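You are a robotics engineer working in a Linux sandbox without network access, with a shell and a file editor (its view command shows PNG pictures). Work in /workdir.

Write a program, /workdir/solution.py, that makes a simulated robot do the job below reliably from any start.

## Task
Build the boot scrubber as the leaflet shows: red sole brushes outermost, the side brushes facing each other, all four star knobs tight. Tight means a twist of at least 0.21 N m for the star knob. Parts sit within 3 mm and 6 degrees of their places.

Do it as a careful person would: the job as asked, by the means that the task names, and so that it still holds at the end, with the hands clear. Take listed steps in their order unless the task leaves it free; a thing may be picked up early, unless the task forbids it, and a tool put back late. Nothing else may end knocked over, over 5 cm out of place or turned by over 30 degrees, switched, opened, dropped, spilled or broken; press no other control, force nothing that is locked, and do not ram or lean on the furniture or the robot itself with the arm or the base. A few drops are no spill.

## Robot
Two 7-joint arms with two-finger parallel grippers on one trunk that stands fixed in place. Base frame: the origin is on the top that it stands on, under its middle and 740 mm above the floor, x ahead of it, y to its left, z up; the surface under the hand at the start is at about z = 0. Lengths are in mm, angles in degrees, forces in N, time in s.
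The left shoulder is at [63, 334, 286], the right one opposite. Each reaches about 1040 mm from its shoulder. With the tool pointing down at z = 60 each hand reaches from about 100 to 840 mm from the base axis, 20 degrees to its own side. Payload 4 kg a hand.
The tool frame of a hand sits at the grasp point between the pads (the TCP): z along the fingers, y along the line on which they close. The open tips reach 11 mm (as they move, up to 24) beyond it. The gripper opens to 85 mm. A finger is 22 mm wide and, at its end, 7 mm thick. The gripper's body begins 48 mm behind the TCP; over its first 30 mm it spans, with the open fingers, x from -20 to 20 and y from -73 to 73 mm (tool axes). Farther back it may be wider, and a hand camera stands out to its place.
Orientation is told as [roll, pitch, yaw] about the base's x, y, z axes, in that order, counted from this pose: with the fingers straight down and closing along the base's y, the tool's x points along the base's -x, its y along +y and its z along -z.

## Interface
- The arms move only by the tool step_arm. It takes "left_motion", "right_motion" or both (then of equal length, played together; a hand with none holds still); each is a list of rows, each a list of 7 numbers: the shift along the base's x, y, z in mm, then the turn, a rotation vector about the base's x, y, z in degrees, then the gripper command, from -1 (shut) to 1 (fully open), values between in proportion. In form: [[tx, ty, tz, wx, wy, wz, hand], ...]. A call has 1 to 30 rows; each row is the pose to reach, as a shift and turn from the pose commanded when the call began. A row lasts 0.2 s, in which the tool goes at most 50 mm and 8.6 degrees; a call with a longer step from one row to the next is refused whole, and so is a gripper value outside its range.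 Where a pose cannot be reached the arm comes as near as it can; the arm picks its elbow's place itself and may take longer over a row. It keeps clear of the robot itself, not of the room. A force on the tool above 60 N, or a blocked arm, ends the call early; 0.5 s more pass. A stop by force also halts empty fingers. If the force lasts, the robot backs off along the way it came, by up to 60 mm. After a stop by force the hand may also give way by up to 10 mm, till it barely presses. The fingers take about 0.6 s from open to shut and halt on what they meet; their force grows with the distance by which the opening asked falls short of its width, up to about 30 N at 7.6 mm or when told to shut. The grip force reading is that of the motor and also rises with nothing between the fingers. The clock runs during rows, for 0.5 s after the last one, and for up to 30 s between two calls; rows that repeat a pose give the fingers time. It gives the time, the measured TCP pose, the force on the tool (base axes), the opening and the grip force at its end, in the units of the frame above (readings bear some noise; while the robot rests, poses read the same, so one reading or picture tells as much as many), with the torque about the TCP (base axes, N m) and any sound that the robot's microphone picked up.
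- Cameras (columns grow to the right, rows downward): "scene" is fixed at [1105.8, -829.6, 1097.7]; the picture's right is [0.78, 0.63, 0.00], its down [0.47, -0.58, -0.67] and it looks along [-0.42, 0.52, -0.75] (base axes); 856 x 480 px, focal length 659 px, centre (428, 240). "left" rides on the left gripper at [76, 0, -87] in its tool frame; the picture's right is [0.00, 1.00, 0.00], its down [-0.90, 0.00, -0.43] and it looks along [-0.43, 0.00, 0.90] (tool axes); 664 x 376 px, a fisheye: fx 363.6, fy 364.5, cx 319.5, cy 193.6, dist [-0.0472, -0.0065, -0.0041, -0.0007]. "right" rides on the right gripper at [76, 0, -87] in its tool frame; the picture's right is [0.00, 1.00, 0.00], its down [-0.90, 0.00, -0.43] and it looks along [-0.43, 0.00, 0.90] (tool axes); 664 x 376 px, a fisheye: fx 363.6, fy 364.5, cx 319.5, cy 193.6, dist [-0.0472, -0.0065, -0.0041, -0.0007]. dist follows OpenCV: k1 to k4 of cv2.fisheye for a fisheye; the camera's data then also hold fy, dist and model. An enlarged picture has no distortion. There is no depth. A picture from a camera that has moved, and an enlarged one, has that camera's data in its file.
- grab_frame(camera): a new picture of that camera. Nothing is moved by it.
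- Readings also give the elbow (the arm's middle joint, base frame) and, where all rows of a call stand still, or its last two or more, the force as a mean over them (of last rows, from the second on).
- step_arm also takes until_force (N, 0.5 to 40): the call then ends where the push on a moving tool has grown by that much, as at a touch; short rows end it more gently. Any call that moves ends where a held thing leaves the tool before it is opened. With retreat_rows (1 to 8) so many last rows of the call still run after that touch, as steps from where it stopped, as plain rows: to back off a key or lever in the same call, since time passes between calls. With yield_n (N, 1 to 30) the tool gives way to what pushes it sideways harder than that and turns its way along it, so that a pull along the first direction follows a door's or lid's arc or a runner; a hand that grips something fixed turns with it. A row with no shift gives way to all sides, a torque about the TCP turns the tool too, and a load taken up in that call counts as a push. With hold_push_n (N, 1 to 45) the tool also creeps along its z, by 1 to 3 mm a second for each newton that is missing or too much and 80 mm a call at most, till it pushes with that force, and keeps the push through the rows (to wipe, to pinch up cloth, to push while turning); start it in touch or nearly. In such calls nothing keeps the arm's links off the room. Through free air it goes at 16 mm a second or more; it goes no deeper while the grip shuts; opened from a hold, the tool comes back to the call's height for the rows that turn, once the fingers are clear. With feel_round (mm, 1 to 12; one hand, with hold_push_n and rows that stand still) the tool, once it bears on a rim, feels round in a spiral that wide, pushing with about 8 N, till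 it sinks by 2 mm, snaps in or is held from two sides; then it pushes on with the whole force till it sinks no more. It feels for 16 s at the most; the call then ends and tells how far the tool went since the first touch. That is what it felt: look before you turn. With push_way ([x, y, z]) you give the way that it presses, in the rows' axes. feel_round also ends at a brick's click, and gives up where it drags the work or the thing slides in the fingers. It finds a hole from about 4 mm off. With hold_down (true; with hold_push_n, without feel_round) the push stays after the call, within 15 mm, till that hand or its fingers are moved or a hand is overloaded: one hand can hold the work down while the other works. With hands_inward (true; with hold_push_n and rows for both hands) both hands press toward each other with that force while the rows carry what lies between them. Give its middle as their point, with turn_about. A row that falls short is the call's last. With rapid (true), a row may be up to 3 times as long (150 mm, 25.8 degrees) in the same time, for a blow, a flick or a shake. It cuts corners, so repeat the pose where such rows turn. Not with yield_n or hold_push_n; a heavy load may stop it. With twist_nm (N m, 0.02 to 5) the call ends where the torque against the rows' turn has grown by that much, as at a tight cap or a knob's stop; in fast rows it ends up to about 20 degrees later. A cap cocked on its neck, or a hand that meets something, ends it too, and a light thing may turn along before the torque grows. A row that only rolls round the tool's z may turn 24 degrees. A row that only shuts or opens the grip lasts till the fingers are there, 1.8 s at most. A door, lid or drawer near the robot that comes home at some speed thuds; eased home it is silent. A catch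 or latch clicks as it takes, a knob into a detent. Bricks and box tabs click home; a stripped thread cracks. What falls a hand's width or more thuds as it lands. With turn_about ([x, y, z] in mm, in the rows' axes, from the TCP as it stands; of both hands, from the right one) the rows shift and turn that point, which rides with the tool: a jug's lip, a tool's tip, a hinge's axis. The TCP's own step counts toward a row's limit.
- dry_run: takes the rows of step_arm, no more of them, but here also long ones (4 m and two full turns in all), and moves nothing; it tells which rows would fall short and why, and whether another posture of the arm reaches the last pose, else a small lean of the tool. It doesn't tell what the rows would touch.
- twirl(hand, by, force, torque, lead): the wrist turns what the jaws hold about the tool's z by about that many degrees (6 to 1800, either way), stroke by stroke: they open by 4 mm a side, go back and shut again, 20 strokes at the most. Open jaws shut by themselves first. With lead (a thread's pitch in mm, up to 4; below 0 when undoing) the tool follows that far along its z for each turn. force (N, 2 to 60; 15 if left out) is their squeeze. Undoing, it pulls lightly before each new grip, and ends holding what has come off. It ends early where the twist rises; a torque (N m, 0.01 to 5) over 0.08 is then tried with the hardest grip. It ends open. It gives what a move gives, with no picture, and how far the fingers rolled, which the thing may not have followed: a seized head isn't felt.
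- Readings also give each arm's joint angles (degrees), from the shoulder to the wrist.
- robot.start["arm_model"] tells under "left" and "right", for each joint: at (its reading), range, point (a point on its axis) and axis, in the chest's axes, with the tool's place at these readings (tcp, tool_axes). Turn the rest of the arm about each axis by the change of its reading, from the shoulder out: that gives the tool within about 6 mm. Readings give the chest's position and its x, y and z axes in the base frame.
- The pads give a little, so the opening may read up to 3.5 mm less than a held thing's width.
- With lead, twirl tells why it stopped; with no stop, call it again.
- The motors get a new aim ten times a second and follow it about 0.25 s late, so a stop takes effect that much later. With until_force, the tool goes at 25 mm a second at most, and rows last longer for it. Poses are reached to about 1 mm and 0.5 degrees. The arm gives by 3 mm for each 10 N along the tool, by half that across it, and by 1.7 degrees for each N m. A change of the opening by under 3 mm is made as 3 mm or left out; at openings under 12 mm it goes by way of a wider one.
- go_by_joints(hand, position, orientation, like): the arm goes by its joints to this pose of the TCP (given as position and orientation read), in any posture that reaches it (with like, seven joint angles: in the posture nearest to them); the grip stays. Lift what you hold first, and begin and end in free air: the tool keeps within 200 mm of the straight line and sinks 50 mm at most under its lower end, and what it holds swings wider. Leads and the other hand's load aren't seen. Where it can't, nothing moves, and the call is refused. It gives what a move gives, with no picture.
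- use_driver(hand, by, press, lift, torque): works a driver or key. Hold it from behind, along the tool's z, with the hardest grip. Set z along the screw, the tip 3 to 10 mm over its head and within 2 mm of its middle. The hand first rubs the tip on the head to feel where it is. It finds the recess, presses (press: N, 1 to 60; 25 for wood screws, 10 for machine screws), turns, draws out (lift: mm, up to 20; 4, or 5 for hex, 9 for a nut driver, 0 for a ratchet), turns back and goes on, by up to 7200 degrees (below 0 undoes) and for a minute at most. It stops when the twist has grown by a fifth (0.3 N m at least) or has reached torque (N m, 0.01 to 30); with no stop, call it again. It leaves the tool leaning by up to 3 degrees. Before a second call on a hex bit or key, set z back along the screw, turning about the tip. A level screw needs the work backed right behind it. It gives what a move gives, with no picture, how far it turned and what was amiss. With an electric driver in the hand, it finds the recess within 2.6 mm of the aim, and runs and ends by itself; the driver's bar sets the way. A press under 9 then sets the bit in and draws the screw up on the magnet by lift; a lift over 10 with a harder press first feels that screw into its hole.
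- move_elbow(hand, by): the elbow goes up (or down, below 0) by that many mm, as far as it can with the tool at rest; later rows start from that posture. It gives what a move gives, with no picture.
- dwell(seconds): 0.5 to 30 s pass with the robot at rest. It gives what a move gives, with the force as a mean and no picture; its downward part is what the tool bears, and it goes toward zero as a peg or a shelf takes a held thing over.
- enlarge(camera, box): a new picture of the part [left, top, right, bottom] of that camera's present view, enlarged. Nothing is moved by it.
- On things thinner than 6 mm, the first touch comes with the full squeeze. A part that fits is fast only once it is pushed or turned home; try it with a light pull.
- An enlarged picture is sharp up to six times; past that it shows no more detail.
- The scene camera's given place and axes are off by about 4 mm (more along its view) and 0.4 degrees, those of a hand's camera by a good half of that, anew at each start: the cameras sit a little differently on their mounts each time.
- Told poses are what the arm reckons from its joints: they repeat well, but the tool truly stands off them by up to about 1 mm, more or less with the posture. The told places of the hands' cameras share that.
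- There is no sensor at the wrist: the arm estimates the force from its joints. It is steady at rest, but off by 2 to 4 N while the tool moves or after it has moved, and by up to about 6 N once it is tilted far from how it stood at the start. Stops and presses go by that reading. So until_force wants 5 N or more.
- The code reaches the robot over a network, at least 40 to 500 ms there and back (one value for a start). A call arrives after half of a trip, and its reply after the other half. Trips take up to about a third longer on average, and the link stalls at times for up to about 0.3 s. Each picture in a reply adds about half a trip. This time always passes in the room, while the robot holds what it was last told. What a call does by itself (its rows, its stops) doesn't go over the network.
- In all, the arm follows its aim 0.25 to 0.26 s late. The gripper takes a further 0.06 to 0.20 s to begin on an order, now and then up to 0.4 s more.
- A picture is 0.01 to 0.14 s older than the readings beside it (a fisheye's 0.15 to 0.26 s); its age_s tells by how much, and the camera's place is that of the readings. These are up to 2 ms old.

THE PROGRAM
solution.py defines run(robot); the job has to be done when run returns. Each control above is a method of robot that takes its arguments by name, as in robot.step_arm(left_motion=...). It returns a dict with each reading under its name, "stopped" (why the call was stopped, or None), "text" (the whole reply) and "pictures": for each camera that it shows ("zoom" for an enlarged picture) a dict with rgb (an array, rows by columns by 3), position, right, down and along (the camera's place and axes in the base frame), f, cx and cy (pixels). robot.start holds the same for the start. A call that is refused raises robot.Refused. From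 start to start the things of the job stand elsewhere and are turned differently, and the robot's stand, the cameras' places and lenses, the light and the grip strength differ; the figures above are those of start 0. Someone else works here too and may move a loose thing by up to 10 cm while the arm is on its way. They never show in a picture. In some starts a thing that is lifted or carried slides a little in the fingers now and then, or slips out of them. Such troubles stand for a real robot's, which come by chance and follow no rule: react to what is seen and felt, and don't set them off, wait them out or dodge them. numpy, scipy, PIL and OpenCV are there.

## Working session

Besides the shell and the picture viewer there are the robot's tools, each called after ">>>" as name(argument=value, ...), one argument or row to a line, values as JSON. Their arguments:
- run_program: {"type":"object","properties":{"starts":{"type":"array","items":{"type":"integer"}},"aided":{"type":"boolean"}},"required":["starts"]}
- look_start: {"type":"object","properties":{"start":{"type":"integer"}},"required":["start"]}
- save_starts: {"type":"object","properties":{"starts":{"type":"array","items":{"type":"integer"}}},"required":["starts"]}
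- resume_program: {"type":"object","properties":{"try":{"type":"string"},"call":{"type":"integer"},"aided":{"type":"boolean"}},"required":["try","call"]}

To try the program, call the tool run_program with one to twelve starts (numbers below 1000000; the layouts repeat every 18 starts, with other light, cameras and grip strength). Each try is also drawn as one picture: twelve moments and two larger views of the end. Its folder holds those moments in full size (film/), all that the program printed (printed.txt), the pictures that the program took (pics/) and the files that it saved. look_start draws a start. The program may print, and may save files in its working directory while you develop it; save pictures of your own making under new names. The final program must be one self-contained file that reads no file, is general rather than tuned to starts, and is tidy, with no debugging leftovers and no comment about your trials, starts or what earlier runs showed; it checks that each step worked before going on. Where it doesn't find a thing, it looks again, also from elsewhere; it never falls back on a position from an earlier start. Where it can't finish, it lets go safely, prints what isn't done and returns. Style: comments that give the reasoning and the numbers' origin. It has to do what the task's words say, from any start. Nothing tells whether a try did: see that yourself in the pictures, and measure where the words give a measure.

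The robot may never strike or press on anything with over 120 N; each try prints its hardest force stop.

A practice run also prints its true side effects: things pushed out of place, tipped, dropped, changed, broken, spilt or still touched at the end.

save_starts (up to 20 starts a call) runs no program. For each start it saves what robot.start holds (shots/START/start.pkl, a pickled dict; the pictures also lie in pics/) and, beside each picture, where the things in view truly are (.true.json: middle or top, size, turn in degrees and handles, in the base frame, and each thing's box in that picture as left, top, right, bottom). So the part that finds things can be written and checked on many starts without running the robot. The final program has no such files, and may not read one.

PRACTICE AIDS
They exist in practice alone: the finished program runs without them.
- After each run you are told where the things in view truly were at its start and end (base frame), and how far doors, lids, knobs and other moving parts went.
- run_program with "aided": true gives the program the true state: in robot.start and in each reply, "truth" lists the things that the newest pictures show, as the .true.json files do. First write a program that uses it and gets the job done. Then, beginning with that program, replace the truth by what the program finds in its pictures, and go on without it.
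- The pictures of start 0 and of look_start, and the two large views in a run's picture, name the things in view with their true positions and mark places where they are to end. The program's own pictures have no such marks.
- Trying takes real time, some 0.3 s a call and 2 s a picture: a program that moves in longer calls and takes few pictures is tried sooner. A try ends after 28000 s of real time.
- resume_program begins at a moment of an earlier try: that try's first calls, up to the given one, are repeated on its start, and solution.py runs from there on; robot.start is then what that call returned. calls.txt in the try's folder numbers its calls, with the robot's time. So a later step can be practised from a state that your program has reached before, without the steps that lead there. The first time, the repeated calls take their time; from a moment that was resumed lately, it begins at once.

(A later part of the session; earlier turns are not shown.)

```bash
cd /workdir && sed -n 290,570p src/d_job.py; cat dev/debug.py; cat dev/off.py; cat dev/sub.py l.sh h.sh v.py
```

```text
                self.pull_clear(kind, T)
        raise Trouble(f'no {kind.name} is to be had')

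    def close_on(self, kind, T, grasp):
        """Looks once more from just above, goes down and grips. Returns where the part lies, or
        None if it has been moved."""
        arm = grasp.arm
        self.make_way(arm)
        arm.set_opening(grasp.opening)
        arm.travel(raised(grasp.pose, kind.high[2] + 15), rest=2)
        picture = arm.look()
        now, quality = best_fit(picture, [T], kind.edges, FLAT)
        if quality < 0.6 * kind.quality and lies_flat(T):
            self.seen[kind].insert(0, T)
            return None
        goal = pose(*(now - T)[:2, 3]) @ grasp.pose if lies_flat(T) else grasp.pose
        if arm.feel(goal, 5, 10):
            if arm.pose[2, 3] > goal[2, 3] + 6:
                raise Trouble(f'the fingers met something on the way to the {kind.name}')
            arm.go(raised(arm.aim, 1.5))  # a tip stands on the tray's rim, a rail or a clip
        arm.grip(0)
        if abs(arm.opening - grasp.width) > 3:
            raise Trouble(f'the fingers shut to {arm.opening:.0f} mm, not on the {kind.name}')
        return now

    def take(self, kind, T, grasp):
        arm, flat = grasp.arm, lies_flat(T)
        T = self.close_on(kind, T, grasp)
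        if T is None:
            return False
        # The pads have drawn the part to their middle, but it still stands on its level.
        T, _ = best_fit(arm.look(), turns_of(kind, T), kind.edges, (4, 4, 0.01, 0.01, 0.01, 3))
        self.load = Load(arm, kind, T, inv(arm.pose) @ T, inv(arm.pose) @ T)
        if self.berth is None and flat:
            self.berth = T
            if kind in (RED, BLACK, SIDE) and T[2, 3] < FLOOR + 1:
                self.vacated.append(T)
        arm.go(raised(arm.aim, 30), stride=10, rest=0)
        return True

    def pull_clear(self, kind, T):
        """Draws a part that lies too close to another a little aside, so that the fingers fit."""
        obstacles = self.obstacles()
        arm = self.arms_by_distance(T[:3, 3])[0]
        yaw = self.yaws(arm, kind, T)[0]
        grasps = [grasp for grasp in shallow_grasps(arm, kind, T, yaw) if arm.reaches(grasp.pose)]
        if kind.round or not grasps:
            return

        def worth(shift):  # room counts up to 4 mm, and short ways are better
            moved_to = T @ pose(*shift)
            body = apply(raised(moved_to, 3), points_in(kind.boxes))
            gap = grasp_of(arm, kind, moved_to, yaw, LEAN).room(obstacles)
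            return min(gap, room(body, obstacles), 4) - 0.05 * np.linalg.norm(shift)

        shift = max(((x, y) for x in (0, -20, 20) for y in range(-24, 25, 4)), key=worth)
        grasp = max(grasps, key=lambda grasp: min(grasp.room(obstacles), 3)
                    - 0.005 * np.linalg.norm(grasp.point - T[:3, 3]))
        if shift == (0, 0) or grasp.room(obstacles) < 0 or self.close_on(kind, T, grasp) is None:
            return
        way = pose(*T[:3, :3] @ [*shift, 0])
        start = arm.aim
        arm.move(raised(start, 2), raised(way @ start, 2), way @ start, stride=4, until_force=15)
        arm.grip(grasp.opening)
        arm.rise()
        self.seen[kind].insert(0, way @ T)

    def watch(self, picture=None):
        """Measures how the load lies in the fingers; the pads leave it free in their plane only."""
        load = self.load
        arm, kind = load.arm, load.kind
        if abs(arm.opening - kind.width) > 3:
            raise Trouble(f'the {kind.name} has slipped from the fingers')
        picture = picture or arm.look()
        # The scraper's narrow top tells nothing of its depth, but any slide moves its end.
        blind = kind in (SCRAPER, KNOB)
        depth = 0.01 if blind else 4
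        spread = (4, 4 if kind.round else 1, depth, 0.01, 0.01 if kind.round else depth, 3)
        guesses = [raised(load.pose, -drop) for drop in ((0,) if blind else (0, 6, 12))]
        T, quality = best_fit(picture, guesses, kind.edges, spread)
        if quality < 0.6 * kind.quality:
            raise Trouble(f"the {kind.name} isn't to be seen as it was taken")
        load.held = inv(arm.pose) @ T
        slide = steps_of(inv(load.first) @ load.held)
        if np.abs(slide[[0, 1, 2, 4]]).max() > (2.0 if blind else 8.0):
            raise Trouble(f'the {kind.name} has slid in the fingers')

    def set_down(self, place):
        """Carries the load high and lowers it by feel, as it may hang lower than known."""
        arm, kind = self.load.arm, self.load.kind
        goal = self.tool_at(arm, place, kind, self.load.held)
        if goal is None:
            goal = place @ inv(self.load.held)
        arm.travel(raised(goal, 45), CARRY + 25, rest=2)
        arm.feel(raised(goal, -4), 4, 10)
        self.seen[kind].insert(0, place)
        self.let_go()

    def let_go(self):
        arm, kind = self.load.arm, self.load.kind
        arm.grip(kind.width + 5)  # next to a mounted sole brush there is room for no more
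        self.load = None
        arm.rise()

    # ------------------------------------------------------------------------------ mounting

    def over(self, seat, z, nudge=np.eye(4)):
        """The tool pose that holds the load over its seat, with its underside at z."""
        load = self.load
        place = raised(self.plate @ seat.pose @ nudge, z - seat.pose[2, 3])
        T = self.tool_at(load.arm, place, load.kind, load.held)
        if T is None:
            raise Trouble(f"the {load.kind.name}'s seat is out of reach")
        return T

    def sinks(self, seat, z, nudge, stride, force):
        """Lowers the load to z. A bar with one end on a pin turns in the pads at little force,
        so its higher end has to be down as well."""
        load = self.load
        load.arm.feel(self.over(seat, z, nudge), stride, force)
        if load.kind is not SLEEVE:  # a stud that comes through a sleeve hides its top
            self.watch()
        T = inv(self.plate) @ load.pose
        return T[2, 3] + load.kind.high[0] * abs(T[2, 0]) < z + 3

    def bites(self, seat, nudge):
        """Starts the knob's thread under a light push, and tries it with a light pull."""
        arm = self.load.arm
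        arm.feel(self.over(seat, seat.entry - 7, nudge), 2, 8)
        arm.press(8, 150, 15)
        height = arm.pose[2, 3]
        arm.move(raised(arm.aim, 11), stride=1.5, until_force=20)
        return arm.pose[2, 3] < height + 2.5

    def mount(self, seat):
        load = self.load
        arm, kind = load.arm, load.kind
        like = self.over(seat, seat.pose[2, 3])
        behind = 30 * pose(yaw=heading(like))[:3, 0]
        if kind.round:  # from the inner side, the stud's top stands out against the plate's rim
            point = apply(self.plate, [seat.pose[0, 3], seat.pose[1, 3] / 2, STUD_TOP]) + behind
        else:  # the far studs show on both sides of the load
            point = self.plate[:3, 3] - behind
        picture = self.look_at(arm, point, 200 if kind.round else 300, like)
        self.watch(picture)
        if not self.measure_plate(picture.behind(placed(load.pose, kind.boxes, 1.0))):
            raise Trouble("the plate isn't where it was")
        arm.travel(self.over(seat, seat.entry + 18), rest=2)
        self.watch()
        for nudge in islice(self.nudges, 7):
            arm.go(self.over(seat, seat.entry + 3, nudge), stride=4, rest=2)
            if kind is KNOB:
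                is_in = self.bites(seat, nudge)
            else:
                is_in = self.sinks(seat, seat.entry - 7, nudge, 2, 8) \
                    and self.sinks(seat, seat.pose[2, 3] + seat.release, nudge, 4, 12)
            if is_in:
                return self.let_go()
            ends = load.kind.high[0] * abs(load.pose[2, 0])
            arm.go(raised(arm.aim, max(10, seat.entry + 5 + ends - load.pose[2, 3])), stride=4, rest=0)
            if kind is KNOB:
                arm.unwind()
        raise Trouble(f"the {kind.name} doesn't go in")

    def knob_gap(self, seat):
        """The arm for a knob, and how high the knob stands over its seat (None if it isn't on its
        stud). Seen aslant, a height shifts it off the stud."""
        place = self.plate @ seat.pose
        arm = self.arms_by_distance(place[:3, 3])[0]
        arm.unwind()
        arm.set_opening(FULL_OPEN)
        picture = self.look_at(arm, apply(place, [0, 0, KNOB.top]), 150, tool(0, 0, 0, 180 + arm.bearing(place)))
        guesses = [raised(T, z) for z in (0, 4, 8) for T in turns_of(KNOB, place)]
        T, quality = best_fit(picture, guesses, KNOB.edges, (0.3, 0.3, 5, 0.01, 0.01, 3))
        return arm, T[2, 3] - place[2, 3] if quality > 0.4 else None

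    def tighten(self, seat):
        """Turns the knob till it is seen down on the brush and twice stops at the twist."""
        place = self.plate @ seat.pose
        stops = 0
        for _ in range(9):  # a call turns by about 900 degrees, and the whole way is 2100
            arm, gap = self.knob_gap(seat)
            if gap is None:
                raise Trouble("the star knob isn't to be seen on its stud")
            grasp = grasp_of(arm, KNOB, raised(place, max(0.0, gap)), 180 + arm.bearing(place), 0)
            arm.set_opening(grasp.opening)
            arm.go(raised(grasp.pose, 22), rest=2)
            if arm.feel(grasp.pose, 5, 10):
                raise Trouble('the fingers met something on the way to the star knob')
            # A knob that stops well over its seat is cross-threaded: it goes back a little.
            way = -1 if stops == 2 else 1
            reply = arm.call('twirl', hand=arm.name, by=1800 if way > 0 else -150, force=20,
                             torque=TWIST * (1 if way > 0 else 2), lead=way * PITCH)
            stops = stops + 1 if way > 0 and 'twist' in (reply['stopped'] or '') else 0
            arm.set_opening(grasp.opening)
            arm.rise()
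            if stops == 2 and gap < 3:
                return
        raise Trouble("the star knob doesn't get tight")

    def sits(self, seat):
        """Whether the part is seen in its seat."""
        kind, place = seat.kind, self.plate @ seat.pose
        if kind is KNOB:
            return self.knob_gap(seat)[1] is not None
        picture = self.look_down(apply(place, [0, 0, kind.top]), 150 if kind.round else 230)
        T, quality = best_fit(picture, [place], kind.edges, (3, 3, 5, 0.01, 0.01, 3))
        self.last = steps_of(inv(place) @ T), quality
        return quality > 0.4 and np.abs(steps_of(inv(place) @ T)[:3]).max() < 3

    # ------------------------------------------------------------------------------ the whole

    def free_hands(self):
        """A part still held goes to its berth, to be taken afresh, and both hands come up."""
        if self.load is not None:
            load = self.load
            load.arm.move(rest=3)  # fingers that lost their part take that long to shut
            if load.arm.opening > 2.5:
                load.arm.rise(stride=10)
                self.set_down(next((T for T in self.berths(load.kind, load.origin)
                                    if self.tool_at(load.arm, T, load.kind, load.held) is not None), load.origin))
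            self.load = None
        for arm in self.arms:
            if arm.aim[2, 3] < CARRY - 5:
                arm.grip(arm.opening + 5)
                arm.rise()
            arm.unwind()

    def install(self, seat):
        self.berth, self.nudges = None, cycle(NUDGES)
        for attempt in range(8):
            try:
                if attempt:  # whatever went wrong may have moved things
                    self.free_hands()
                    self.seen = {kind: [] for kind in self.seen}
                    if not self.measure_plate(self.look_down(self.plate[:3, 3], 380)):
                        self.find_plate()
                if not (attempt and self.sits(seat)):
                    self.fetch(seat)
                    self.mount(seat)
                    if seat.kind is not KNOB and not self.sits(seat):
                        raise Trouble(f"the {seat.kind.name} isn't seen in its seat")
                if seat.kind is KNOB:
                    self.tighten(seat)
                return
            except Trouble as trouble:
                print(f'{SEATS.index(seat)}: {trouble}')
        raise Trouble(f"the {seat.kind.name} couldn't be fitted")

    def build(self):
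        for arm in self.arms:
            arm.unfold()
        self.find_plate()
        for arm in self.arms:
            self.calibrate(arm)
        for seat in SEATS:
            self.install(seat)
            self.done.append(seat)

    def leave(self):
        self.free_hands()
        for arm in self.arms:
            arm.park()


def run(robot):
    job = Job(robot)
    for step in (job.build, job.leave):
        try:
            step()
        except Trouble as trouble:
            print(f'Stopped: {trouble}.')
    missing = [seat.kind.name for seat in SEATS if seat not in job.done]
    print('Not done: ' + ', '.join(missing) if missing else 'The boot scrubber is built.')


# ======== development only ========
import time as _time, traceback as _tb, pickle as _pk, inspect as _in_
np.set_printoptions(precision=2, suppress=True, linewidth=200)
_N = [0]; _CLOCK = [0]; _PICS = []; _HELD = []; _J = []; _STATES = {}; _ALL = []
def _log(*a):
    with open('log.txt', 'a') as f: print(*a, file=f)
def _s(v):
    if isinstance(v, np.ndarray) and v.shape == (4, 4):
        e = Rotation.from_matrix(v[:3, :3] if v[2, 2] > 0 else v[:3, :3] @ DOWN[:3, :3]).as_euler('xyz', degrees=True)
        return '<%.1f %.1f %.1f r%.1f p%.1f y%.1f>' % (*v[:3, 3], *e)
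    if isinstance(v, (Arm, Kind)): return v.name
    if isinstance(v, Seat): return f'{v.kind.name}#{SEATS.index(v)}'
    if isinstance(v, Grasp): return f'G({v.arm.name[0]} {v.point.round(1)} y{v.yaw:.0f} l{v.lean:.0f} w{v.width:.0f}/{v.opening:.0f})'
    if isinstance(v, Picture): return 'pic%s' % getattr(v, 'n', '')
    if isinstance(v, (list, tuple)): return '[' + ' '.join(_s(x) for x in v) + ']'
    if isinstance(v, float): return '%.2f' % v
    if isinstance(v, np.ndarray) and v.size > 12: return '..'
    if callable(v): return '-'
    return str(v)
class _Robot:
    def __init__(s, r): s._r = r; s.start = r.start; s.Refused = r.Refused
    def __getattr__(s, name):
        f = getattr(s._r, name)
        def g(**k):
            try: r = f(**k)
            except s.Refused as e: _log('      REFUSED', name, e); raise
            _N[0] += 1
            if 'clock' in r: _CLOCK[0] = r['clock']
            return r
        return g
_call = Arm.call
def _c(self, control, aim=None, **k):
    r = _call(self, control, aim, **k)
    g = lambda n: r[self.name + '_' + n]
    extra = [l for l in r['text'].split('\n') if l and not l.startswith(('left_', 'right_', 'chest', 'clock', 'left joints', 'right joints'))]
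    err = ''
    if aim is not None: d = steps_of(inv(aim) @ self.pose); err = 'err %s' % (aim[:3, :3] @ d[:3]).round(1)
    _log('     ', _N[0], control[:5], self.name[0], 't', r['clock'], _s(self.pose), err, 'F', g('ft_force'), g('torque'), 'w', g('width'), 'q7', int(g('joint angles')[6]),
         {a: b for a, b in k.items() if 'motion' not in a and a != 'hand'} or '', extra or '')
    return r
Arm.call = _c
_look = Arm.look
def _l(self):
    p = _look(self); p.n = _N[0]; _PICS.append((p.n, self.name, self.correction, self.pose, self.opening)); _LAST[:] = [p]; return p
_LAST = []
Arm.look = _l
_watch = Job.watch
def _w(self, *a, **k):
    load = self.load
    try: return _watch(self, *a, **k)
    except Trouble as e: _log('  !! watch', e); raise
    finally:
        p = _LAST[0]; T = load.pose
        _log('   HELD', load.kind.name, _s(p), 'slide', steps_of(inv(load.first) @ load.held).round(1), 'on plate', _s(inv(self.plate) @ T), 'q', np.round(agreement(p, T, load.kind.edges), 2), 'w', load.arm.opening)
        _HELD.append((p.n, load.kind.name, load.held, self.plate))
Job.watch = _w
def _state(j):
    return dict(plate=j.plate, corr=[a.correction for a in j.arms], offset=[a.offset.copy() for a in j.arms], command=[a.command for a in j.arms],
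                seen={k.name: v[:] for k, v in j.seen.items()}, done=len(j.done), vacated=j.vacated[:])
def _wrap(name):
    f = getattr(Job, name)
    def w(self, *a, **k):
        if name == 'install': _STATES[_N[0]] = _state(self)
        if name in ('fetch', 'mount', 'calibrate', 'install', 'set_down', 'pull_clear'): _log('>>', name, _s(a), 'call', _N[0])
        try: r = f(self, *a, **k)
        except Trouble as e:
            if not hasattr(e, 'told'): e.told = 1; _log('  !!', name, e)
            raise
        if name == 'sinks': a = (a[1], steps_of(a[2])[[0, 1, 5]])
        if name not in ('fetch', 'mount', 'install', 'free_hands', 'set_down', 'pull_clear') and not (name == 'loose' and not r):
            _log('  ', name, _s(a), '->', _s(r), 'pic%s' % _LAST[0].n if _LAST else '', 'plate ' + _s(self.plate) if 'plate' in name else '', 'corr %s' % steps_of(a[0].correction) if name == 'calibrate' else '', '', _s(getattr(self, 'last', '')) if name == 'sits' else '')
        return r
    setattr(Job, name, w)
for _n, _f in list(vars(Job).items()):
    if _in_.isfunction(_f) and not _in_.isgeneratorfunction(_f) and _n not in ('__init__', 'watch', 'arms_by_distance', 'look_at', 'look_down', 'marks', 'tool_at', 'plate_near', 'let_go', 'plan', 'built', 'obstacles', 'make_way', 'count', 'outline', 'fit_marks', 'yaws', 'over', 'close_on', 'berths'): _wrap(_n)
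_init = Job.__init__
def _in(self, robot): _init(self, robot); _J.append(self)
Job.__init__ = _in
_run = run
def run(robot):
    t = _time.time()
    try: _run(_Robot(robot))
    except SystemExit: pass
    except Exception: _log(_tb.format_exc()); print(_tb.format_exc()[-600:])
    finally:
        _pk.dump((_PICS, _HELD, _STATES), open('dbg.pkl', 'wb'))
        print('done', len(_J[0].done), 'calls', _N[0], 'clock', _CLOCK[0], 'real %.0f' % (_time.time() - t), 'cpu %.0f' % _time.process_time())
import sys,glob,time,json,pickle;sys.path.insert(0,'/workdir')
from dv import load
exec(open('/workdir/src/a_model.py').read()+open('/workdir/src/b_vision.py').read())
np.set_printoptions(precision=2,suppress=True,linewidth=170)
def show(T): return f'({T[0,3]:.1f},{T[1,3]:.1f},{T[2,3]:.1f},y{wrapped(heading(T)):.1f})'
def overlay(p,items,name):
    im=np.ascontiguousarray(p.image.clip(0,255).astype(np.uint8)[:,:,::-1])
    for T,e in items:
        P=apply(T,e[:,:3])
        for uv in p.project(P)[p.shows(P)]: cv2.circle(im,(int(uv[0]*16),int(uv[1]*16)),10,(0,255,0),-1,cv2.LINE_AA,4)
    cv2.imwrite(name,im)
CORR={'3R':[1.69,1.28,2.71,-.05,.18,-.13],'3L':[-1.5,.67,.85,0,-.1,-.11],'0R':[3.01,-1.64,1.09,-.08,-.35,.04],'0L':[.3,0,-.42,-.23,.45,.17],'6R':[-.78,.57,-1.53,.03,.12,-.39],'6L':[-3.13,.53,6.8,0,.17,-.16]}
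def pic(f,corr=np.zeros(6),opening=85):
    s=load(f);h=told_camera(s)@inv(CAMERA)
    return Picture(s,motion(np.array(corr,float)),placed(h,finger_boxes(opening),1.5))
import os
class Run:
    def __init__(s,name):
        s.d=glob.glob(f'/workdir/runs/{name}')[0];s.pics,s.held=pickle.load(open(s.d+'/dbg.pkl','rb'))[:2]
        s.files=sorted(glob.glob(s.d+'/pics/*zoom.png'),key=lambda f:int(os.path.basename(f).split('_')[0]))
        s.files=s.files[len(s.files)-len(s.pics):]
    def i(s,n): return [p[0] for p in s.pics].index(n)
    def file(s,n): return s.files[s.i(n)]
    def pic(s,n):
        _,name,corr,hand,w=s.pics[s.i(n)]
        p=Picture(load(s.file(n)),corr,placed(hand,finger_boxes(w),1.5));p.hand=hand;return p
    def part(s,n):
        h=[h for h in s.held if h[0]==n][0];return {k.name:k for k in (RED,BLACK,SCRAPER,CLAMP,SLEEVE,SIDE,KNOB)}[h[1]],s.pics[s.i(n)][3]@h[2],h[3]
    def show(s,ns,out='/workdir/pics/a.png',cols=3,crop=None,scale=1):
        ims=[]
        for n in ns:
            try:
                k,T,P=s.part(n);overlay(s.pic(n),[(T,k.edges)],'/tmp/o.png');im=cv2.imread('/tmp/o.png')
            except IndexError: im=cv2.imread(s.file(n))
            if crop: im=im[crop[1]:crop[3],crop[0]:crop[2]]
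            im=cv2.resize(im,None,fx=scale,fy=scale,interpolation=cv2.INTER_CUBIC if scale>1 else cv2.INTER_AREA);cv2.putText(im,str(n),(5,22),0,.8,(0,255,255),2);ims.append(im)
        while len(ims)%cols: ims.append(0*ims[0])
        cv2.imwrite(out,np.vstack([np.hstack(ims[j:j+cols]) for j in range(0,len(ims),cols)]))
def sub(p,a,b):
    s=open(p).read();assert s.count(a)==1,(p,s.count(a),a);open(p,'w').write(s.replace(a,b))
A,B,C,D=['/workdir/src/%s.py'%n for n in ('a_model','b_vision','c_arm','d_job')]
#!/bin/sh
# l.sh run pattern before after
grep -B${3:-5} -A${4:-5} -m${5:-1} -E "$2" runs/$1/log.txt | sed -e 's/  */ /g; s/\[ /[/g; s/step_ //; s/on plate //; s/spacer //g; s/ q7 -\?[0-9]*//; s/\] \[[-0-9., ]*\] w/] w/' | cut -c1-${6:-190}
#!/bin/sh
# h.sh run seat : held lines and troubles for one seat
awk -v s="#$2]" '/>> install/{f=index($0,s)} f' runs/$1/log.txt | grep -E "${3:-HELD|!!|sits}" | grep -v '!! mount.*\(slid\|slipped\|as it was\)' | sed -e 's/  */ /g; s/\[ /[/g; s/step_ //; s/on plate //; s/HELD [a-z ]*pic//; s/slide //; s/ q7 -\?[0-9]*//; s/\] \[[-0-9., ]*\] w/] w/; s/-0\.0 /0 /g; s/-\?0\. /0 /g' | cut -c1-${4:-150}
# v.py run out cols scale n...
exec(open('/workdir/dev/off.py').read())
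a=sys.argv;Run(a[1]).show([int(x) for x in a[5:]],f'/workdir/pics/{a[2]}.png',int(a[3]),scale=float(a[4]))
```

View /workdir/start0/pics/000_scene.png

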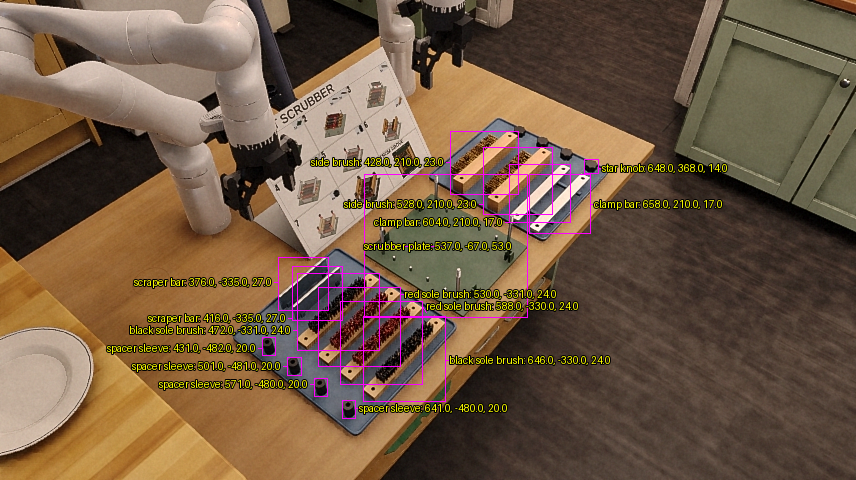

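```bash
cd /workdir && ./h.sh 016_start25 4 | head -40; echo; ./h.sh 016_start25 5 | head -50
```

```text
 133 [-0.1 -0.2 0 0 0 0 ] <-0.4 3.9 144.0 r0.1 p-0.2 y90.1> q [1. 0.45] w 5.0
 135 [-0.1 -0.1 0 0 0 -0.1] <122.8 -0.3 48.2 r-0.1 p0.1 y89.7> q [1. 0.45] w 5.0
 138 [-0.7 -0.1 0 0 0 0 ] <123.5 -0.3 24.6 r0.2 p0.1 y90.2> q [1. 0.42] w 5.0
 140 [-1.4 -0.1 0 0 0 0.1] <123.4 -1.3 19.5 r0 p-0.1 y90.3> q [0.94 0.42] w 5.0
 144 [-1.4 -0.1 0 0 0 -0.1] <123.4 1.1 22.7 r0 p-0.2 y90.1> q [0.94 0.42] w 5.0
 146 [-1.4 -0.1 0 0 0 0.1] <123.8 1.9 19.3 r0.0 p-0.2 y90.0> q [0.97 0.42] w 5.0
 150 [-1.4 -0.1 0 0 0 0.1] <123.3 -0.8 23.0 r0.0 p-0.2 y90.0> q [0.97 0.42] w 5.0
 152 [-1.5 -0.2 0 0 0 0.2] <124.4 0.8 19.4 r-0.2 p-0.4 y90.2> q [0.97 0.42] w 5.0
 157 [-1.5 0 0 0 0 -0.2] <122.5 -0.1 22.4 r-0.1 p0.1 y89.4> q [0.94 0.42] w 5.3
 159 [-1.5 -0.1 0 0 0 0.1] <123.5 0.9 19.4 r-0.4 p-0.3 y90.1> q [0.97 0.42] w 5.0
 163 [-1.4 -0.2 0 0 0 0.4] <124.4 0.2 22.8 r0.0 p-0.2 y90.4> q [0.94 0.42] w 5.3
 165 [-1.4 -0.2 0 0 0 0.4] <124.4 0.9 19.2 r-0.2 p-0.4 y90.3> q [0.94 0.42] w 5.0
 169 [-1.4 -0.1 0 0 0 -0.1] <123.5 1.0 22.8 r0.1 p-0.2 y90.1> q [0.94 0.42] w 5.0
 171 [-1.4 -0.1 0 0 0 0 ] <123.7 1.1 19.3 r-0.1 p-0.3 y90.6> q [0.94 0.42] w 5.0
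 175 [-1.4 -0.1 0 0 0 0.1] <123.9 0.7 22.3 r-0.1 p-0.3 y89.7> q [0.97 0.42] w 5.0
 177 [-1.4 -0.2 0 0 0 0.2] <123.7 1.0 19.2 r-0.2 p-0.5 y89.9> q [0.97 0.42] w 5.0
 !! mount the scraper bar doesn't go in
 sits [scraper bar#4] -> False pic189 [[1.11 -0.93 -2.73 0 0 -0.28] 0.20]
 201 [-0.1 -0.1 0 0 0 0 ] <0.4 4.9 145.6 r0.2 p-0.2 y89.8> q [1. 0.45] w 5.0
 203 [0 0 0 0 0 -0.1] <123.4 -0.1 47.9 r0.2 p-0.2 y89.7> q [1. 0.45] w 5.0
 206 [-0.5 0 0 0 0 -0.2] <122.9 1.0 26.4 r-0.1 p0.1 y90.0> q [1. 0.45] w 5.0
 210 [-0.6 0 0 0 0 -0.2] <122.7 1.5 25.9 r-0.1 p0.2 y89.9> q [1. 0.45] w 5.0
 216 [-0.6 -0.1 0 0 0 0.1] <124.3 -1.7 25.8 r0.1 p0.4 y90.3> q [1. 0.45] w 5.0
 220 [-0.6 -0.1 0 0 0 0.2] <123.9 1.3 25.4 r0.3 p0.3 y90.2> q [1. 0.45] w 5.3
 222 [-1.4 -0.1 0 0 0 0.2] <124.1 1.9 19.7 r0.0 p0 y90.3> q [0.94 0.42] w 5.0
 226 [-1.3 0 0 0 0 -0.3] <122.4 -0.1 23.5 r-0.3 p0 y89.4> q [0.94 0.42] w 5.0
 228 [-1.4 -0.1 0 0 0 0 ] <123.2 -0.1 20.1 r-0.4 p-0.1 y90.2> q [0.94 0.42] w 5.0
 233 [-1.4 0 0 0 0 -0.3] <122.4 0 22.8 r0.2 p0.1 y89.6> q [0.94 0.42] w 5.3
 235 [-1.4 0 0 0 0 -0.1] <123.2 0.9 19.9 r0.0 p-0.3 y90.2> q [0.94 0.42] w 5.0
 239 [-1.4 -0.1 0 0 0 0 ] <123.3 1.9 22.7 r0.1 p-0.3 y90.2> q [0.88 0.42] w 5.0
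 241 [-1.4 -0.1 0 0 0 0.1] <123.7 2.2 19.8 r0.1 p-0.4 y90.3> q [0.94 0.42] w 5.0
 !! mount the scraper bar doesn't go in
 sits [scraper bar#4] -> False pic253 [[1.3 0.01 -2.45 0 0 -0.28] 0.19]
 265 [-0.1 -0.1 0 0 0 -0.1] <0.4 4.2 145.3 r0 p-0.2 y90.1> q [1. 0.45] w 5.0
 267 [0 -0.1 0 0 0 -0.1] <122.9 0.6 47.6 r0.0 p0.1 y89.6> q [1. 0.45] w 5.0
 270 [-0.6 -0.1 0 0 0 -0.1] <123.6 -2.3 25.4 r-0.1 p0.4 y90.2> q [1. 0.45] w 5.0
 272 [-1.5 -0.1 0 0 0 0 ] <123.8 -2.1 20.0 r-0.1 p0 y90.4> q [0.94 0.42] w 5.0
 276 [-1.5 0 0 0 0 -0.2] <122.9 -0.1 23.4 r-0.2 p0 y90.0> q [0.94 0.42] w 5.0
 278 [-1.5 -0.1 0 0 0 0 ] <123.2 0.9 19.5 r-0.4 p-0.3 y90.4> q [0.94 0.42] w 5.0
 282 [-1.4 -0.2 0 0 0 0.3] <124.4 0.5 23.4 r0 p-0.3 y90.6> q [0.94 0.42] w 5.3

 358 [-0.1 -0.1 0 0 0 0 ] <-0.1 3.8 143.6 r-0.1 p0.2 y90.0> q [1. 0.45] w 5.0
 360 [0 -0.1 0 0 0 -0.1] <-122.9 -0.4 47.9 r0.1 p0.1 y89.9> q [1. 0.45] w 5.0
 363 [-0.2 0 0 0 0 -0.3] <-122.1 0.2 25.3 r0 p-0.6 y89.7> q [0.94 0.45] w 5.0
 365 [-0.9 0.2 0 0 0 -0.6] <-122.5 -0.8 20.8 r0.0 p-0.4 y89.4> q [0.94 0.42] w 5.0
 369 [-0.9 0.2 0 0 0 -0.7] <-122.5 1.0 22.4 r0.1 p-0.2 y89.9> q [0.94 0.42] w 5.0
 371 [-0.9 0.1 0 0 0 -0.6] <-122.5 1.7 21.0 r-0.2 p-0.3 y89.9> q [0.88 0.42] w 5.0
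 375 [-1. 0.2 0 0 0 -0.7] <-123.4 -0.9 22.7 r0.0 p0.1 y89.8> q [0.94 0.42] w 5.0
 377 [-0.9 0.2 0 0 0 -0.8] <-122.3 -1.5 21.1 r-0.2 p0.1 y89.9> q [0.91 0.42] w 5.3
 381 [-1. 0.3 0 0 0 -0.7] <-123.6 -0.1 23.2 r-0.2 p0.0 y90.0> q [0.94 0.42] w 5.0
 383 [-0.9 0.2 0 0 0 -0.7] <-123.0 -0.2 20.8 r-0.2 p-0.3 y89.5> q [0.88 0.42] w 5.0
 387 [-1. 0.1 0 0 0 -0.6] <-122.6 -0.4 23.4 r0.2 p0.0 y90.0> q [0.88 0.42] w 5.0
 389 [-1. 0.1 0 0 0 -0.7] <-122.4 0.1 20.8 r0.2 p-0.2 y89.9> q [0.88 0.42] w 5.0
 393 [-1. 0.1 0 0 0 -0.7] <-122.9 -0.6 23.0 r-0.1 p0.0 y90.3> q [0.88 0.42] w 5.0
 395 [-1. 0.2 0 0 0 -0.8] <-122.6 0.2 20.7 r0.0 p-0.2 y90.0> q [0.91 0.42] w 5.3
 399 [-1. 0.2 0 0 0 -0.7] <-123.1 0.1 23.2 r0 p-0.1 y89.6> q [0.91 0.42] w 5.0
 401 [-1. 0.2 0 0 0 -0.7] <-122.8 -0.1 20.5 r0 p-0.2 y89.5> q [0.94 0.42] w 5.0
 !! mount the scraper bar doesn't go in
 sits [scraper bar#5] -> False pic415 [[-1.69 -1.88 1.18 0 0 -0.74] 0.18]
 430 [-0.1 -0.1 0 0 0 0 ] <1.2 3.7 144.5 r0.0 p-0.1 y89.7> q [1. 0.45] w 5.0
 432 [-0.1 -0.1 0 0 0 0 ] <-122.7 -0.3 48.1 r0.1 p-0.1 y89.7> q [1. 0.45] w 5.0
 435 [-0.2 -0.1 0 0 0 -0.1] <-121.9 0.3 25.9 r-0.2 p-0.6 y89.7> q [0.94 0.45] w 5.0
 439 [-0.2 -0.1 0 0 0 -0.1] <-123.1 1.9 26.0 r-0.2 p-0.7 y90.0> q [0.94 0.45] w 5.0
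 443 [-0.3 -0.1 0 0 0 -0.3] <-121.6 -0.9 25.4 r0.1 p-0.8 y89.7> q [0.94 0.43] w 5.0
 447 [-0.3 0 0 0 0 -0.4] <-122.2 2.7 25.5 r0.4 p-1.0 y89.7> q [0.94 0.43] w 5.0
 451 [-0.3 0 0 0 0 -0.4] <-123.0 -1.0 25.3 r-0.3 p-0.7 y89.9> q [0.94 0.43] w 5.0
 456 [-0.4 0 0 0 0 -0.2] <-123.0 0.8 25.4 r0.2 p-0.5 y90.0> q [0.97 0.42] w 5.0
 458 [-1.1 0.2 0 0 0 -0.6] <-123.2 -0.6 21.4 r0.1 p-0.4 y89.5> q [0.94 0.42] w 5.0
 462 [-1.1 0.2 0 0 0 -0.5] <-123.1 1.0 23.1 r0.2 p0.1 y89.6> q [0.94 0.42] w 5.0
 464 [-1.1 0.2 0 0 0 -0.6] <-123.1 1.5 21.5 r0.2 p-0.4 y89.5> q [0.94 0.42] w 5.0
 !! mount the scraper bar doesn't go in
 sits [scraper bar#5] -> False pic478 [[-1.61 -1.85 1.04 0 0 -0.39] 0.18]
 491 [-0.1 0 0 0 0 -0.1] <0.3 3.1 144.0 r-0.1 p-0.1 y89.8> q [1. 0.45] w 5.0
 493 [0 -0.1 0 0 0 -0.2] <-122.9 0.3 48.0 r-0.1 p0.0 y89.8> q [1. 0.45] w 5.0
 496 [-0.2 0 0 0 0 -0.3] <-122.1 -1.4 26.1 r-0.2 p-0.6 y89.7> q [0.94 0.45] w 5.0
 500 [-0.3 0 0 0 0 -0.3] <-122.5 0.0 26.0 r-0.1 p-0.4 y90.0> q [0.94 0.45] w 5.0
 504 [-0.3 0.1 0 0 0 -0.5] <-122.7 0.8 25.3 r0.2 p-0.9 y89.9> q [0.94 0.45] w 5.0
 508 [-0.3 0 0 0 0 -0.6] <-122.5 0.7 25.9 r-0.1 p-0.5 y90.3> q [0.94 0.45] w 5.0
 512 [-0.3 0 0 0 0 -0.4] <-122.4 0.7 25.0 r0 p-0.9 y89.6> q [0.94 0.45] w 5.0
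 514 [-0.8 0.2 0 0 0 -0.6] <-122.3 -1.1 21.9 r0.1 p-0.4 y89.4> q [0.94 0.42] w 5.0
 518 [-0.8 0.2 0 0 0 -0.7] <-122.4 -0.7 23.1 r-0.2 p0.0 y89.7> q [0.94 0.42] w 5.0
 520 [-0.9 0.2 0 0 0 -0.8] <-122.3 0 21.5 r-0.2 p-0.6 y89.8> q [0.94 0.42] w 5.0
 524 [-0.9 0.2 0 0 0 -0.6] <-123.0 1.8 24.1 r-0.1 p-0.3 y89.9> q [0.94 0.42] w 5.3
 526 [-1. 0.3 0 0 0 -0.8] <-122.7 1.5 22.4 r-0.1 p-0.1 y89.5> q [0.94 0.42] w 5.0
 !! mount the scraper bar doesn't go in
 sits [scraper bar#5] -> False pic540 [[-1.49 -1.33 1.37 0 0 -1.34] 0.19]
 553 [-0.1 0 0 0 0 -0.1] <-0.8 4.6 144.3 r0.0 p-0.1 y89.9> q [1. 0.45] w 5.0
 555 [0 0 0 0 0 -0.1] <-122.9 -0.9 47.8 r0.2 p0.1 y89.9> q [1. 0.45] w 5.0
 558 [0 -0.1 0 0 0 -0.1] <-121.6 -0.4 32.0 r0.3 p-0.5 y89.9> q [1. 0.45] w 5.0
 562 [0 0 0 0 0 -0.4] <-121.8 2.4 31.5 r0.2 p-0.6 y89.4> q [0.94 0.45] w 5.0
 566 [0 0 0 0 0 -0.2] <-123.7 -0.7 28.7 r0.1 p-0.4 y90.4> q [0.94 0.45] w 5.0
```

```bash
cd /workdir && awk '/>> install.*#4\]/{f=1} f' runs/016_start25/log.txt | head -50 | sed -e 's/  */ /g; s/\[ /[/g; s/step_ //' | cut -c1-200; python3 v.py 016_start25 a 3 0.75 133 135 138 140 152 189
```

```text
>> install [scraper bar#4] call 123
>> fetch [scraper bar#4] call 123
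 124 r t 194.3 <393.3 -324.5 169.8 r-0.1 p25.6 y-90.3> err [-0.3 0.3 -0. ] F [-1.1, -0.5, 0.5] [-0.06, 0.12, -0.18] w 85.1 q7 93 
 loose [pic125 scraper bar 6.79] -> [<352.7 -295.6 4.9 r0.0 p0.0 y89.9> <392.5 -295.6 4.7 r0.0 p0.0 y89.9>] pic125 
 inspect [scraper bar <393.6 -293.9 6.8 r0.0 p0.0 y90.0>] -> <392.5 -295.6 5.0 r0.0 p0.0 y89.9> pic125 
 126 r t 196.4 <392.2 -300.2 108.0 r0.1 p25.5 y-90.1> err [-0.3 0.7 -0.3] F [-1.4, -1.0, 1.6] [-0.07, -0.22, -0.06] w 19.1 q7 89 
 128 r t 199.8 <391.8 -301.1 49.7 r0.0 p25.5 y-90.1> err [-0.1 0.3 0.4] F [-1.4, -0.5, 2.2] [-0.22, -0.16, 0.08] w 19.1 q7 88 {'until_force': 10} 
 129 r t 201.0 <391.8 -301.1 49.7 r0.1 p25.4 y-89.9> err [-0.1 0.2 0.3] F [-1.5, -0.6, 2.4] [-0.27, -0.16, 0.14] w 5.3 q7 88 
 131 r t 202.4 <391.9 -301.4 79.4 r0.0 p25.5 y-90.1> err [0. -0.2 -0.1] F [-2.0, -1.3, -3.0] [0.12, -0.18, -0.07] w 5.0 q7 88 
 take [scraper bar <392.5 -295.6 5.0 r0.0 p0.0 y89.9> G(r [392.5 -290.6 23. ] y270 l26 w5/19)] -> True pic130 
>> mount [scraper bar#4] call 131
 132 r t 205.6 <514.3 -10.4 188.7 r0.0 p25.7 y-95.8> err [-0.2 0.2 -0.2] F [-0.7, -1.8, -2.3] [0.18, -0.08, -0.02] w 5.0 q7 50 
 HELD scraper bar pic133 slide [-0.1 -0.2 -0. 0. 0. 0. ] on plate <-0.4 3.9 144.0 r0.1 p-0.2 y90.1> q [1. 0.45] w 5.0
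 measure_plate [pic133] -> True pic133 plate <514.8 -10.4 0.0 r0.0 p0.0 y-6.7> 
 134 r t 208.1 <636.3 -29.5 92.9 r0.3 p25.4 y-96.1> err [0.1 -0.4 0.1] F [-1.8, -1.7, -2.2] [0.23, 0.13, -0.22] w 5.0 q7 58 
 HELD scraper bar pic135 slide [-0.1 -0.1 -0. 0. 0. -0.1] on plate <122.8 -0.3 48.2 r-0.1 p0.1 y89.7> q [1. 0.45] w 5.0
 136 r t 210.1 <636.4 -28.6 78.0 r0.2 p25.4 y-96.1> err [0.2 0.6 0.1] F [-2.3, -0.5, -1.2] [0.01, -0.17, -0.11] w 5.0 q7 58 
 137 r t 212.1 <637.0 -28.5 69.6 r-0.2 p25.3 y-95.7> err [0.8 0.7 1.7] F [-1.5, 1.1, 2.9] [-0.12, -0.09, -0.06] w 5.0 q7 59 {'until_force': 8} 
 HELD scraper bar pic138 slide [-0.7 -0.1 -0. 0. 0. -0. ] on plate <123.5 -0.3 24.6 r0.2 p0.1 y90.2> q [1. 0.42] w 5.0
 sinks [23.00 [0. 0. 0.]] -> True pic138 
 139 r t 213.8 <636.7 -29.3 64.4 r0.1 p25.6 y-95.7> err [0.4 -0.7 10.6] F [-1.0, 0.1, 2.8] [-0.13, 0.02, -0.02] w 5.0 q7 59 {'until_force': 12} ["stopped in row 4 (right hand): the force on the tool c
 HELD scraper bar pic140 slide [-1.4 -0.1 -0. 0. 0. 0.1] on plate <123.4 -1.3 19.5 r-0.0 p-0.1 y90.3> q [0.94 0.42] w 5.0
 sinks [9.00 [0. 0. 0.]] -> False pic140 
 141 r t 215.4 <636.6 -29.3 79.7 r0.1 p25.6 y-95.7> err [0.3 -0.7 -0.4] F [-1.0, -1.0, -1.9] [0.12, -0.14, -0.3] w 5.0 q7 59 
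 142 r t 216.6 <636.5 -27.5 78.0 r0.1 p25.7 y-95.8> err [0. -0.6 0.2] F [-1.1, -1.7, -1.7] [0.2, -0.34, -0.17] w 5.0 q7 59 
 143 r t 218.6 <636.6 -26.9 67.6 r0.1 p25.7 y-95.7> err [0.1 -0. -0.2] F [-0.6, -1.0, -0.6] [0.02, -0.11, 0.12] w 5.0 q7 59 {'until_force': 8} 
 HELD scraper bar pic144 slide [-1.4 -0.1 -0. 0. 0. -0.1] on plate <123.4 1.1 22.7 r-0.0 p-0.2 y90.1> q [0.94 0.42] w 5.0
 sinks [23.00 [1. 0. 0.]] -> True pic144 
 145 r t 220.4 <637.5 -26.3 64.1 r0.0 p25.6 y-96.0> err [1. 0.5 10.3] F [-0.9, -0.7, -0.9] [-0.1, -0.08, 0.06] w 5.0 q7 59 {'until_force': 12} ["stopped in row 5 (right hand): the force on the tool ch
 HELD scraper bar pic146 slide [-1.4 -0.1 -0. 0. 0. 0.1] on plate <123.8 1.9 19.3 r0.0 p-0.2 y90.0> q [0.97 0.42] w 5.0
 sinks [9.00 [1. 0. 0.]] -> False pic146 
 147 r t 222.0 <637.6 -26.3 79.7 r0.1 p25.6 y-96.0> err [1. 0.6 -0.3] F [-1.8, -0.9, -2.9] [0.18, -0.21, -0.31] w 5.0 q7 58 
 148 r t 223.2 <637.2 -28.5 77.4 r0.1 p25.6 y-96.0> err [1. 0.3 -0.4] F [-0.1, -0.1, -1.5] [0.04, 0.01, -0.05] w 5.0 q7 58 
 149 r t 225.1 <636.6 -28.6 67.6 r0.1 p25.7 y-96.1> err [0.4 0.2 -0.2] F [-1.1, -0.7, -0.7] [0.09, -0.11, 0.08] w 5.0 q7 59 {'until_force': 8} 
 HELD scraper bar pic150 slide [-1.4 -0.1 -0. 0. 0. 0.1] on plate <123.3 -0.8 23.0 r0.0 p-0.2 y90.0> q [0.97 0.42] w 5.0
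 sinks [23.00 [-1. 0. 0.]] -> True pic150 
 151 r t 226.9 <637.4 -27.6 64.2 r0.3 p25.8 y-95.8> err [1.1 1.2 10.4] F [-0.9, -1.4, 0.5] [0.15, -0.03, 0.17] w 5.0 q7 59 {'until_force': 12} ["stopped in row 5 (right hand): the force on the tool ch
 HELD scraper bar pic152 slide [-1.5 -0.2 -0. 0. 0. 0.2] on plate <124.4 0.8 19.4 r-0.2 p-0.4 y90.2> q [0.97 0.42] w 5.0
 sinks [9.00 [-1. 0. 0.]] -> False pic152 
 153 r t 228.5 <637.6 -27.3 80.1 r0.3 p25.8 y-95.8> err [1.4 1.5 -0.1] F [-2.2, -2.0, -2.2] [0.34, -0.19, -0.09] w 5.0 q7 59 
 154 r t 229.3 <636.3 -29.3 80.9 r0.0 p25.4 y-96.0> err [0.1 -0.5 0.7] F [-0.6, -0.4, -2.1] [0.17, -0.11, -0.03] w 5.0 q7 58 
 155 r t 230.5 <635.9 -28.5 77.6 r0.2 p25.4 y-96.2> err [0.6 -0.8 -0.2] F [1.5, -2.3, -0.7] [0.34, -0.26, -0.03] w 5.0 q7 58 
 156 r t 232.3 <635.8 -27.9 67.4 r0.2 p25.4 y-96.3> err [0.5 -0.2 -0.4] F [0.2, -2.3, -0.1] [0.12, -0.36, -0.12] w 5.3 q7 58 {'until_force': 8} 
 HELD scraper bar pic157 slide [-1.5 -0. -0. 0. 0. -0.2] on plate <122.5 -0.1 22.4 r-0.1 p0.1 y89.4> q [0.94 0.42] w 5.3
 sinks [23.00 [0. 1. 0.]] -> True pic157 
 158 r t 234.1 <636.6 -27.7 64.2 r0.5 p25.8 y-95.6> err [1.1 0. 10.4] F [0.5, -2.1, -1.1] [0.11, -0.2, 0.1] w 5.0 q7 59 {'until_force': 12} ["stopped in row 5 (right hand): the force on the tool chang
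 HELD scraper bar pic159 slide [-1.5 -0.1 -0. 0. 0. 0.1] on plate <123.5 0.9 19.4 r-0.4 p-0.3 y90.1> q [0.97 0.42] w 5.0
 sinks [9.00 [0. 1. 0.]] -> False pic159 
 160 r t 235.7 <636.2 -27.2 80.1 r0.4 p25.7 y-95.8> err [0.8 0.5 0. ] F [-1.1, -1.1, -2.5] [0.2, -0.06, -0.2] w 5.0 q7 59 
 161 r t 236.9 <637.8 -27.9 77.7 r0.2 p25.8 y-95.7> err [0.4 0.1 -0.1] F [-1.9, -1.0, -2.4] [0.14, 0.12, 0.12] w 5.0 q7 59 
```

View /workdir/pics/a.png

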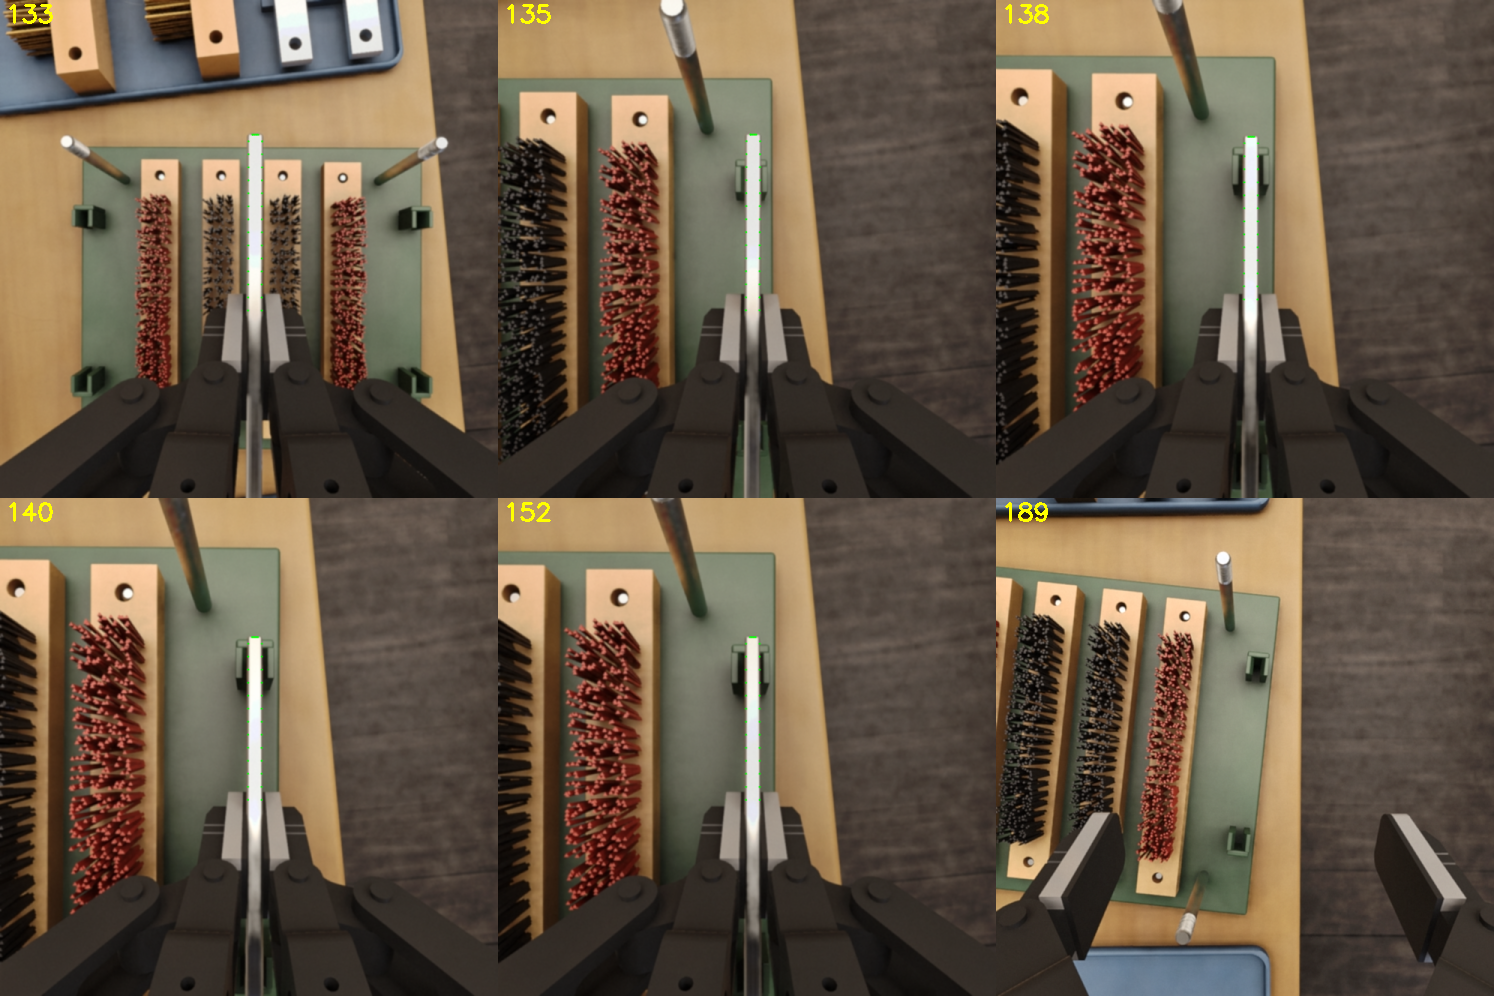

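```bash
cd /workdir && ls runs/016_start25 | head -20; ls runs; cat shots/7/*scene*.true.json 2>/dev/null | head -c 900; ls shots/7 shots/7/pics
```

```text
calls.txt
dbg.pkl
film
film.png
log.txt
pics
printed.txt
solution.py
002_start3
003_start3
004_start0
004_start3
004_start6
005_start3
006_start2
006_start3
006_start6
007_start1
007_start2
007_start3
007_start6
008_start1
009_start1
010_start1
011_start1
012_start0
012_start2
012_start3
012_start4
012_start5
012_start6
012_start7
012_start8
013_start0
013_start1
013_start2
013_start3
013_start4
013_start5
014_start10
014_start11
014_start12
014_start13
014_start14
014_start15
014_start16
014_start17
014_start3
014_start5
014_start7
014_start9
015_start10
015_start17
016_start18
016_start20
016_start21
016_start23
016_start25
016_start27
016_start31
016_start35
shots/7:
pics
start.pkl

shots/7/pics:
000_left.json
000_left.png
000_left.true.json
000_right.json
000_right.png
000_right.true.json
000_scene.json
000_scene.png
000_scene.true.json
```

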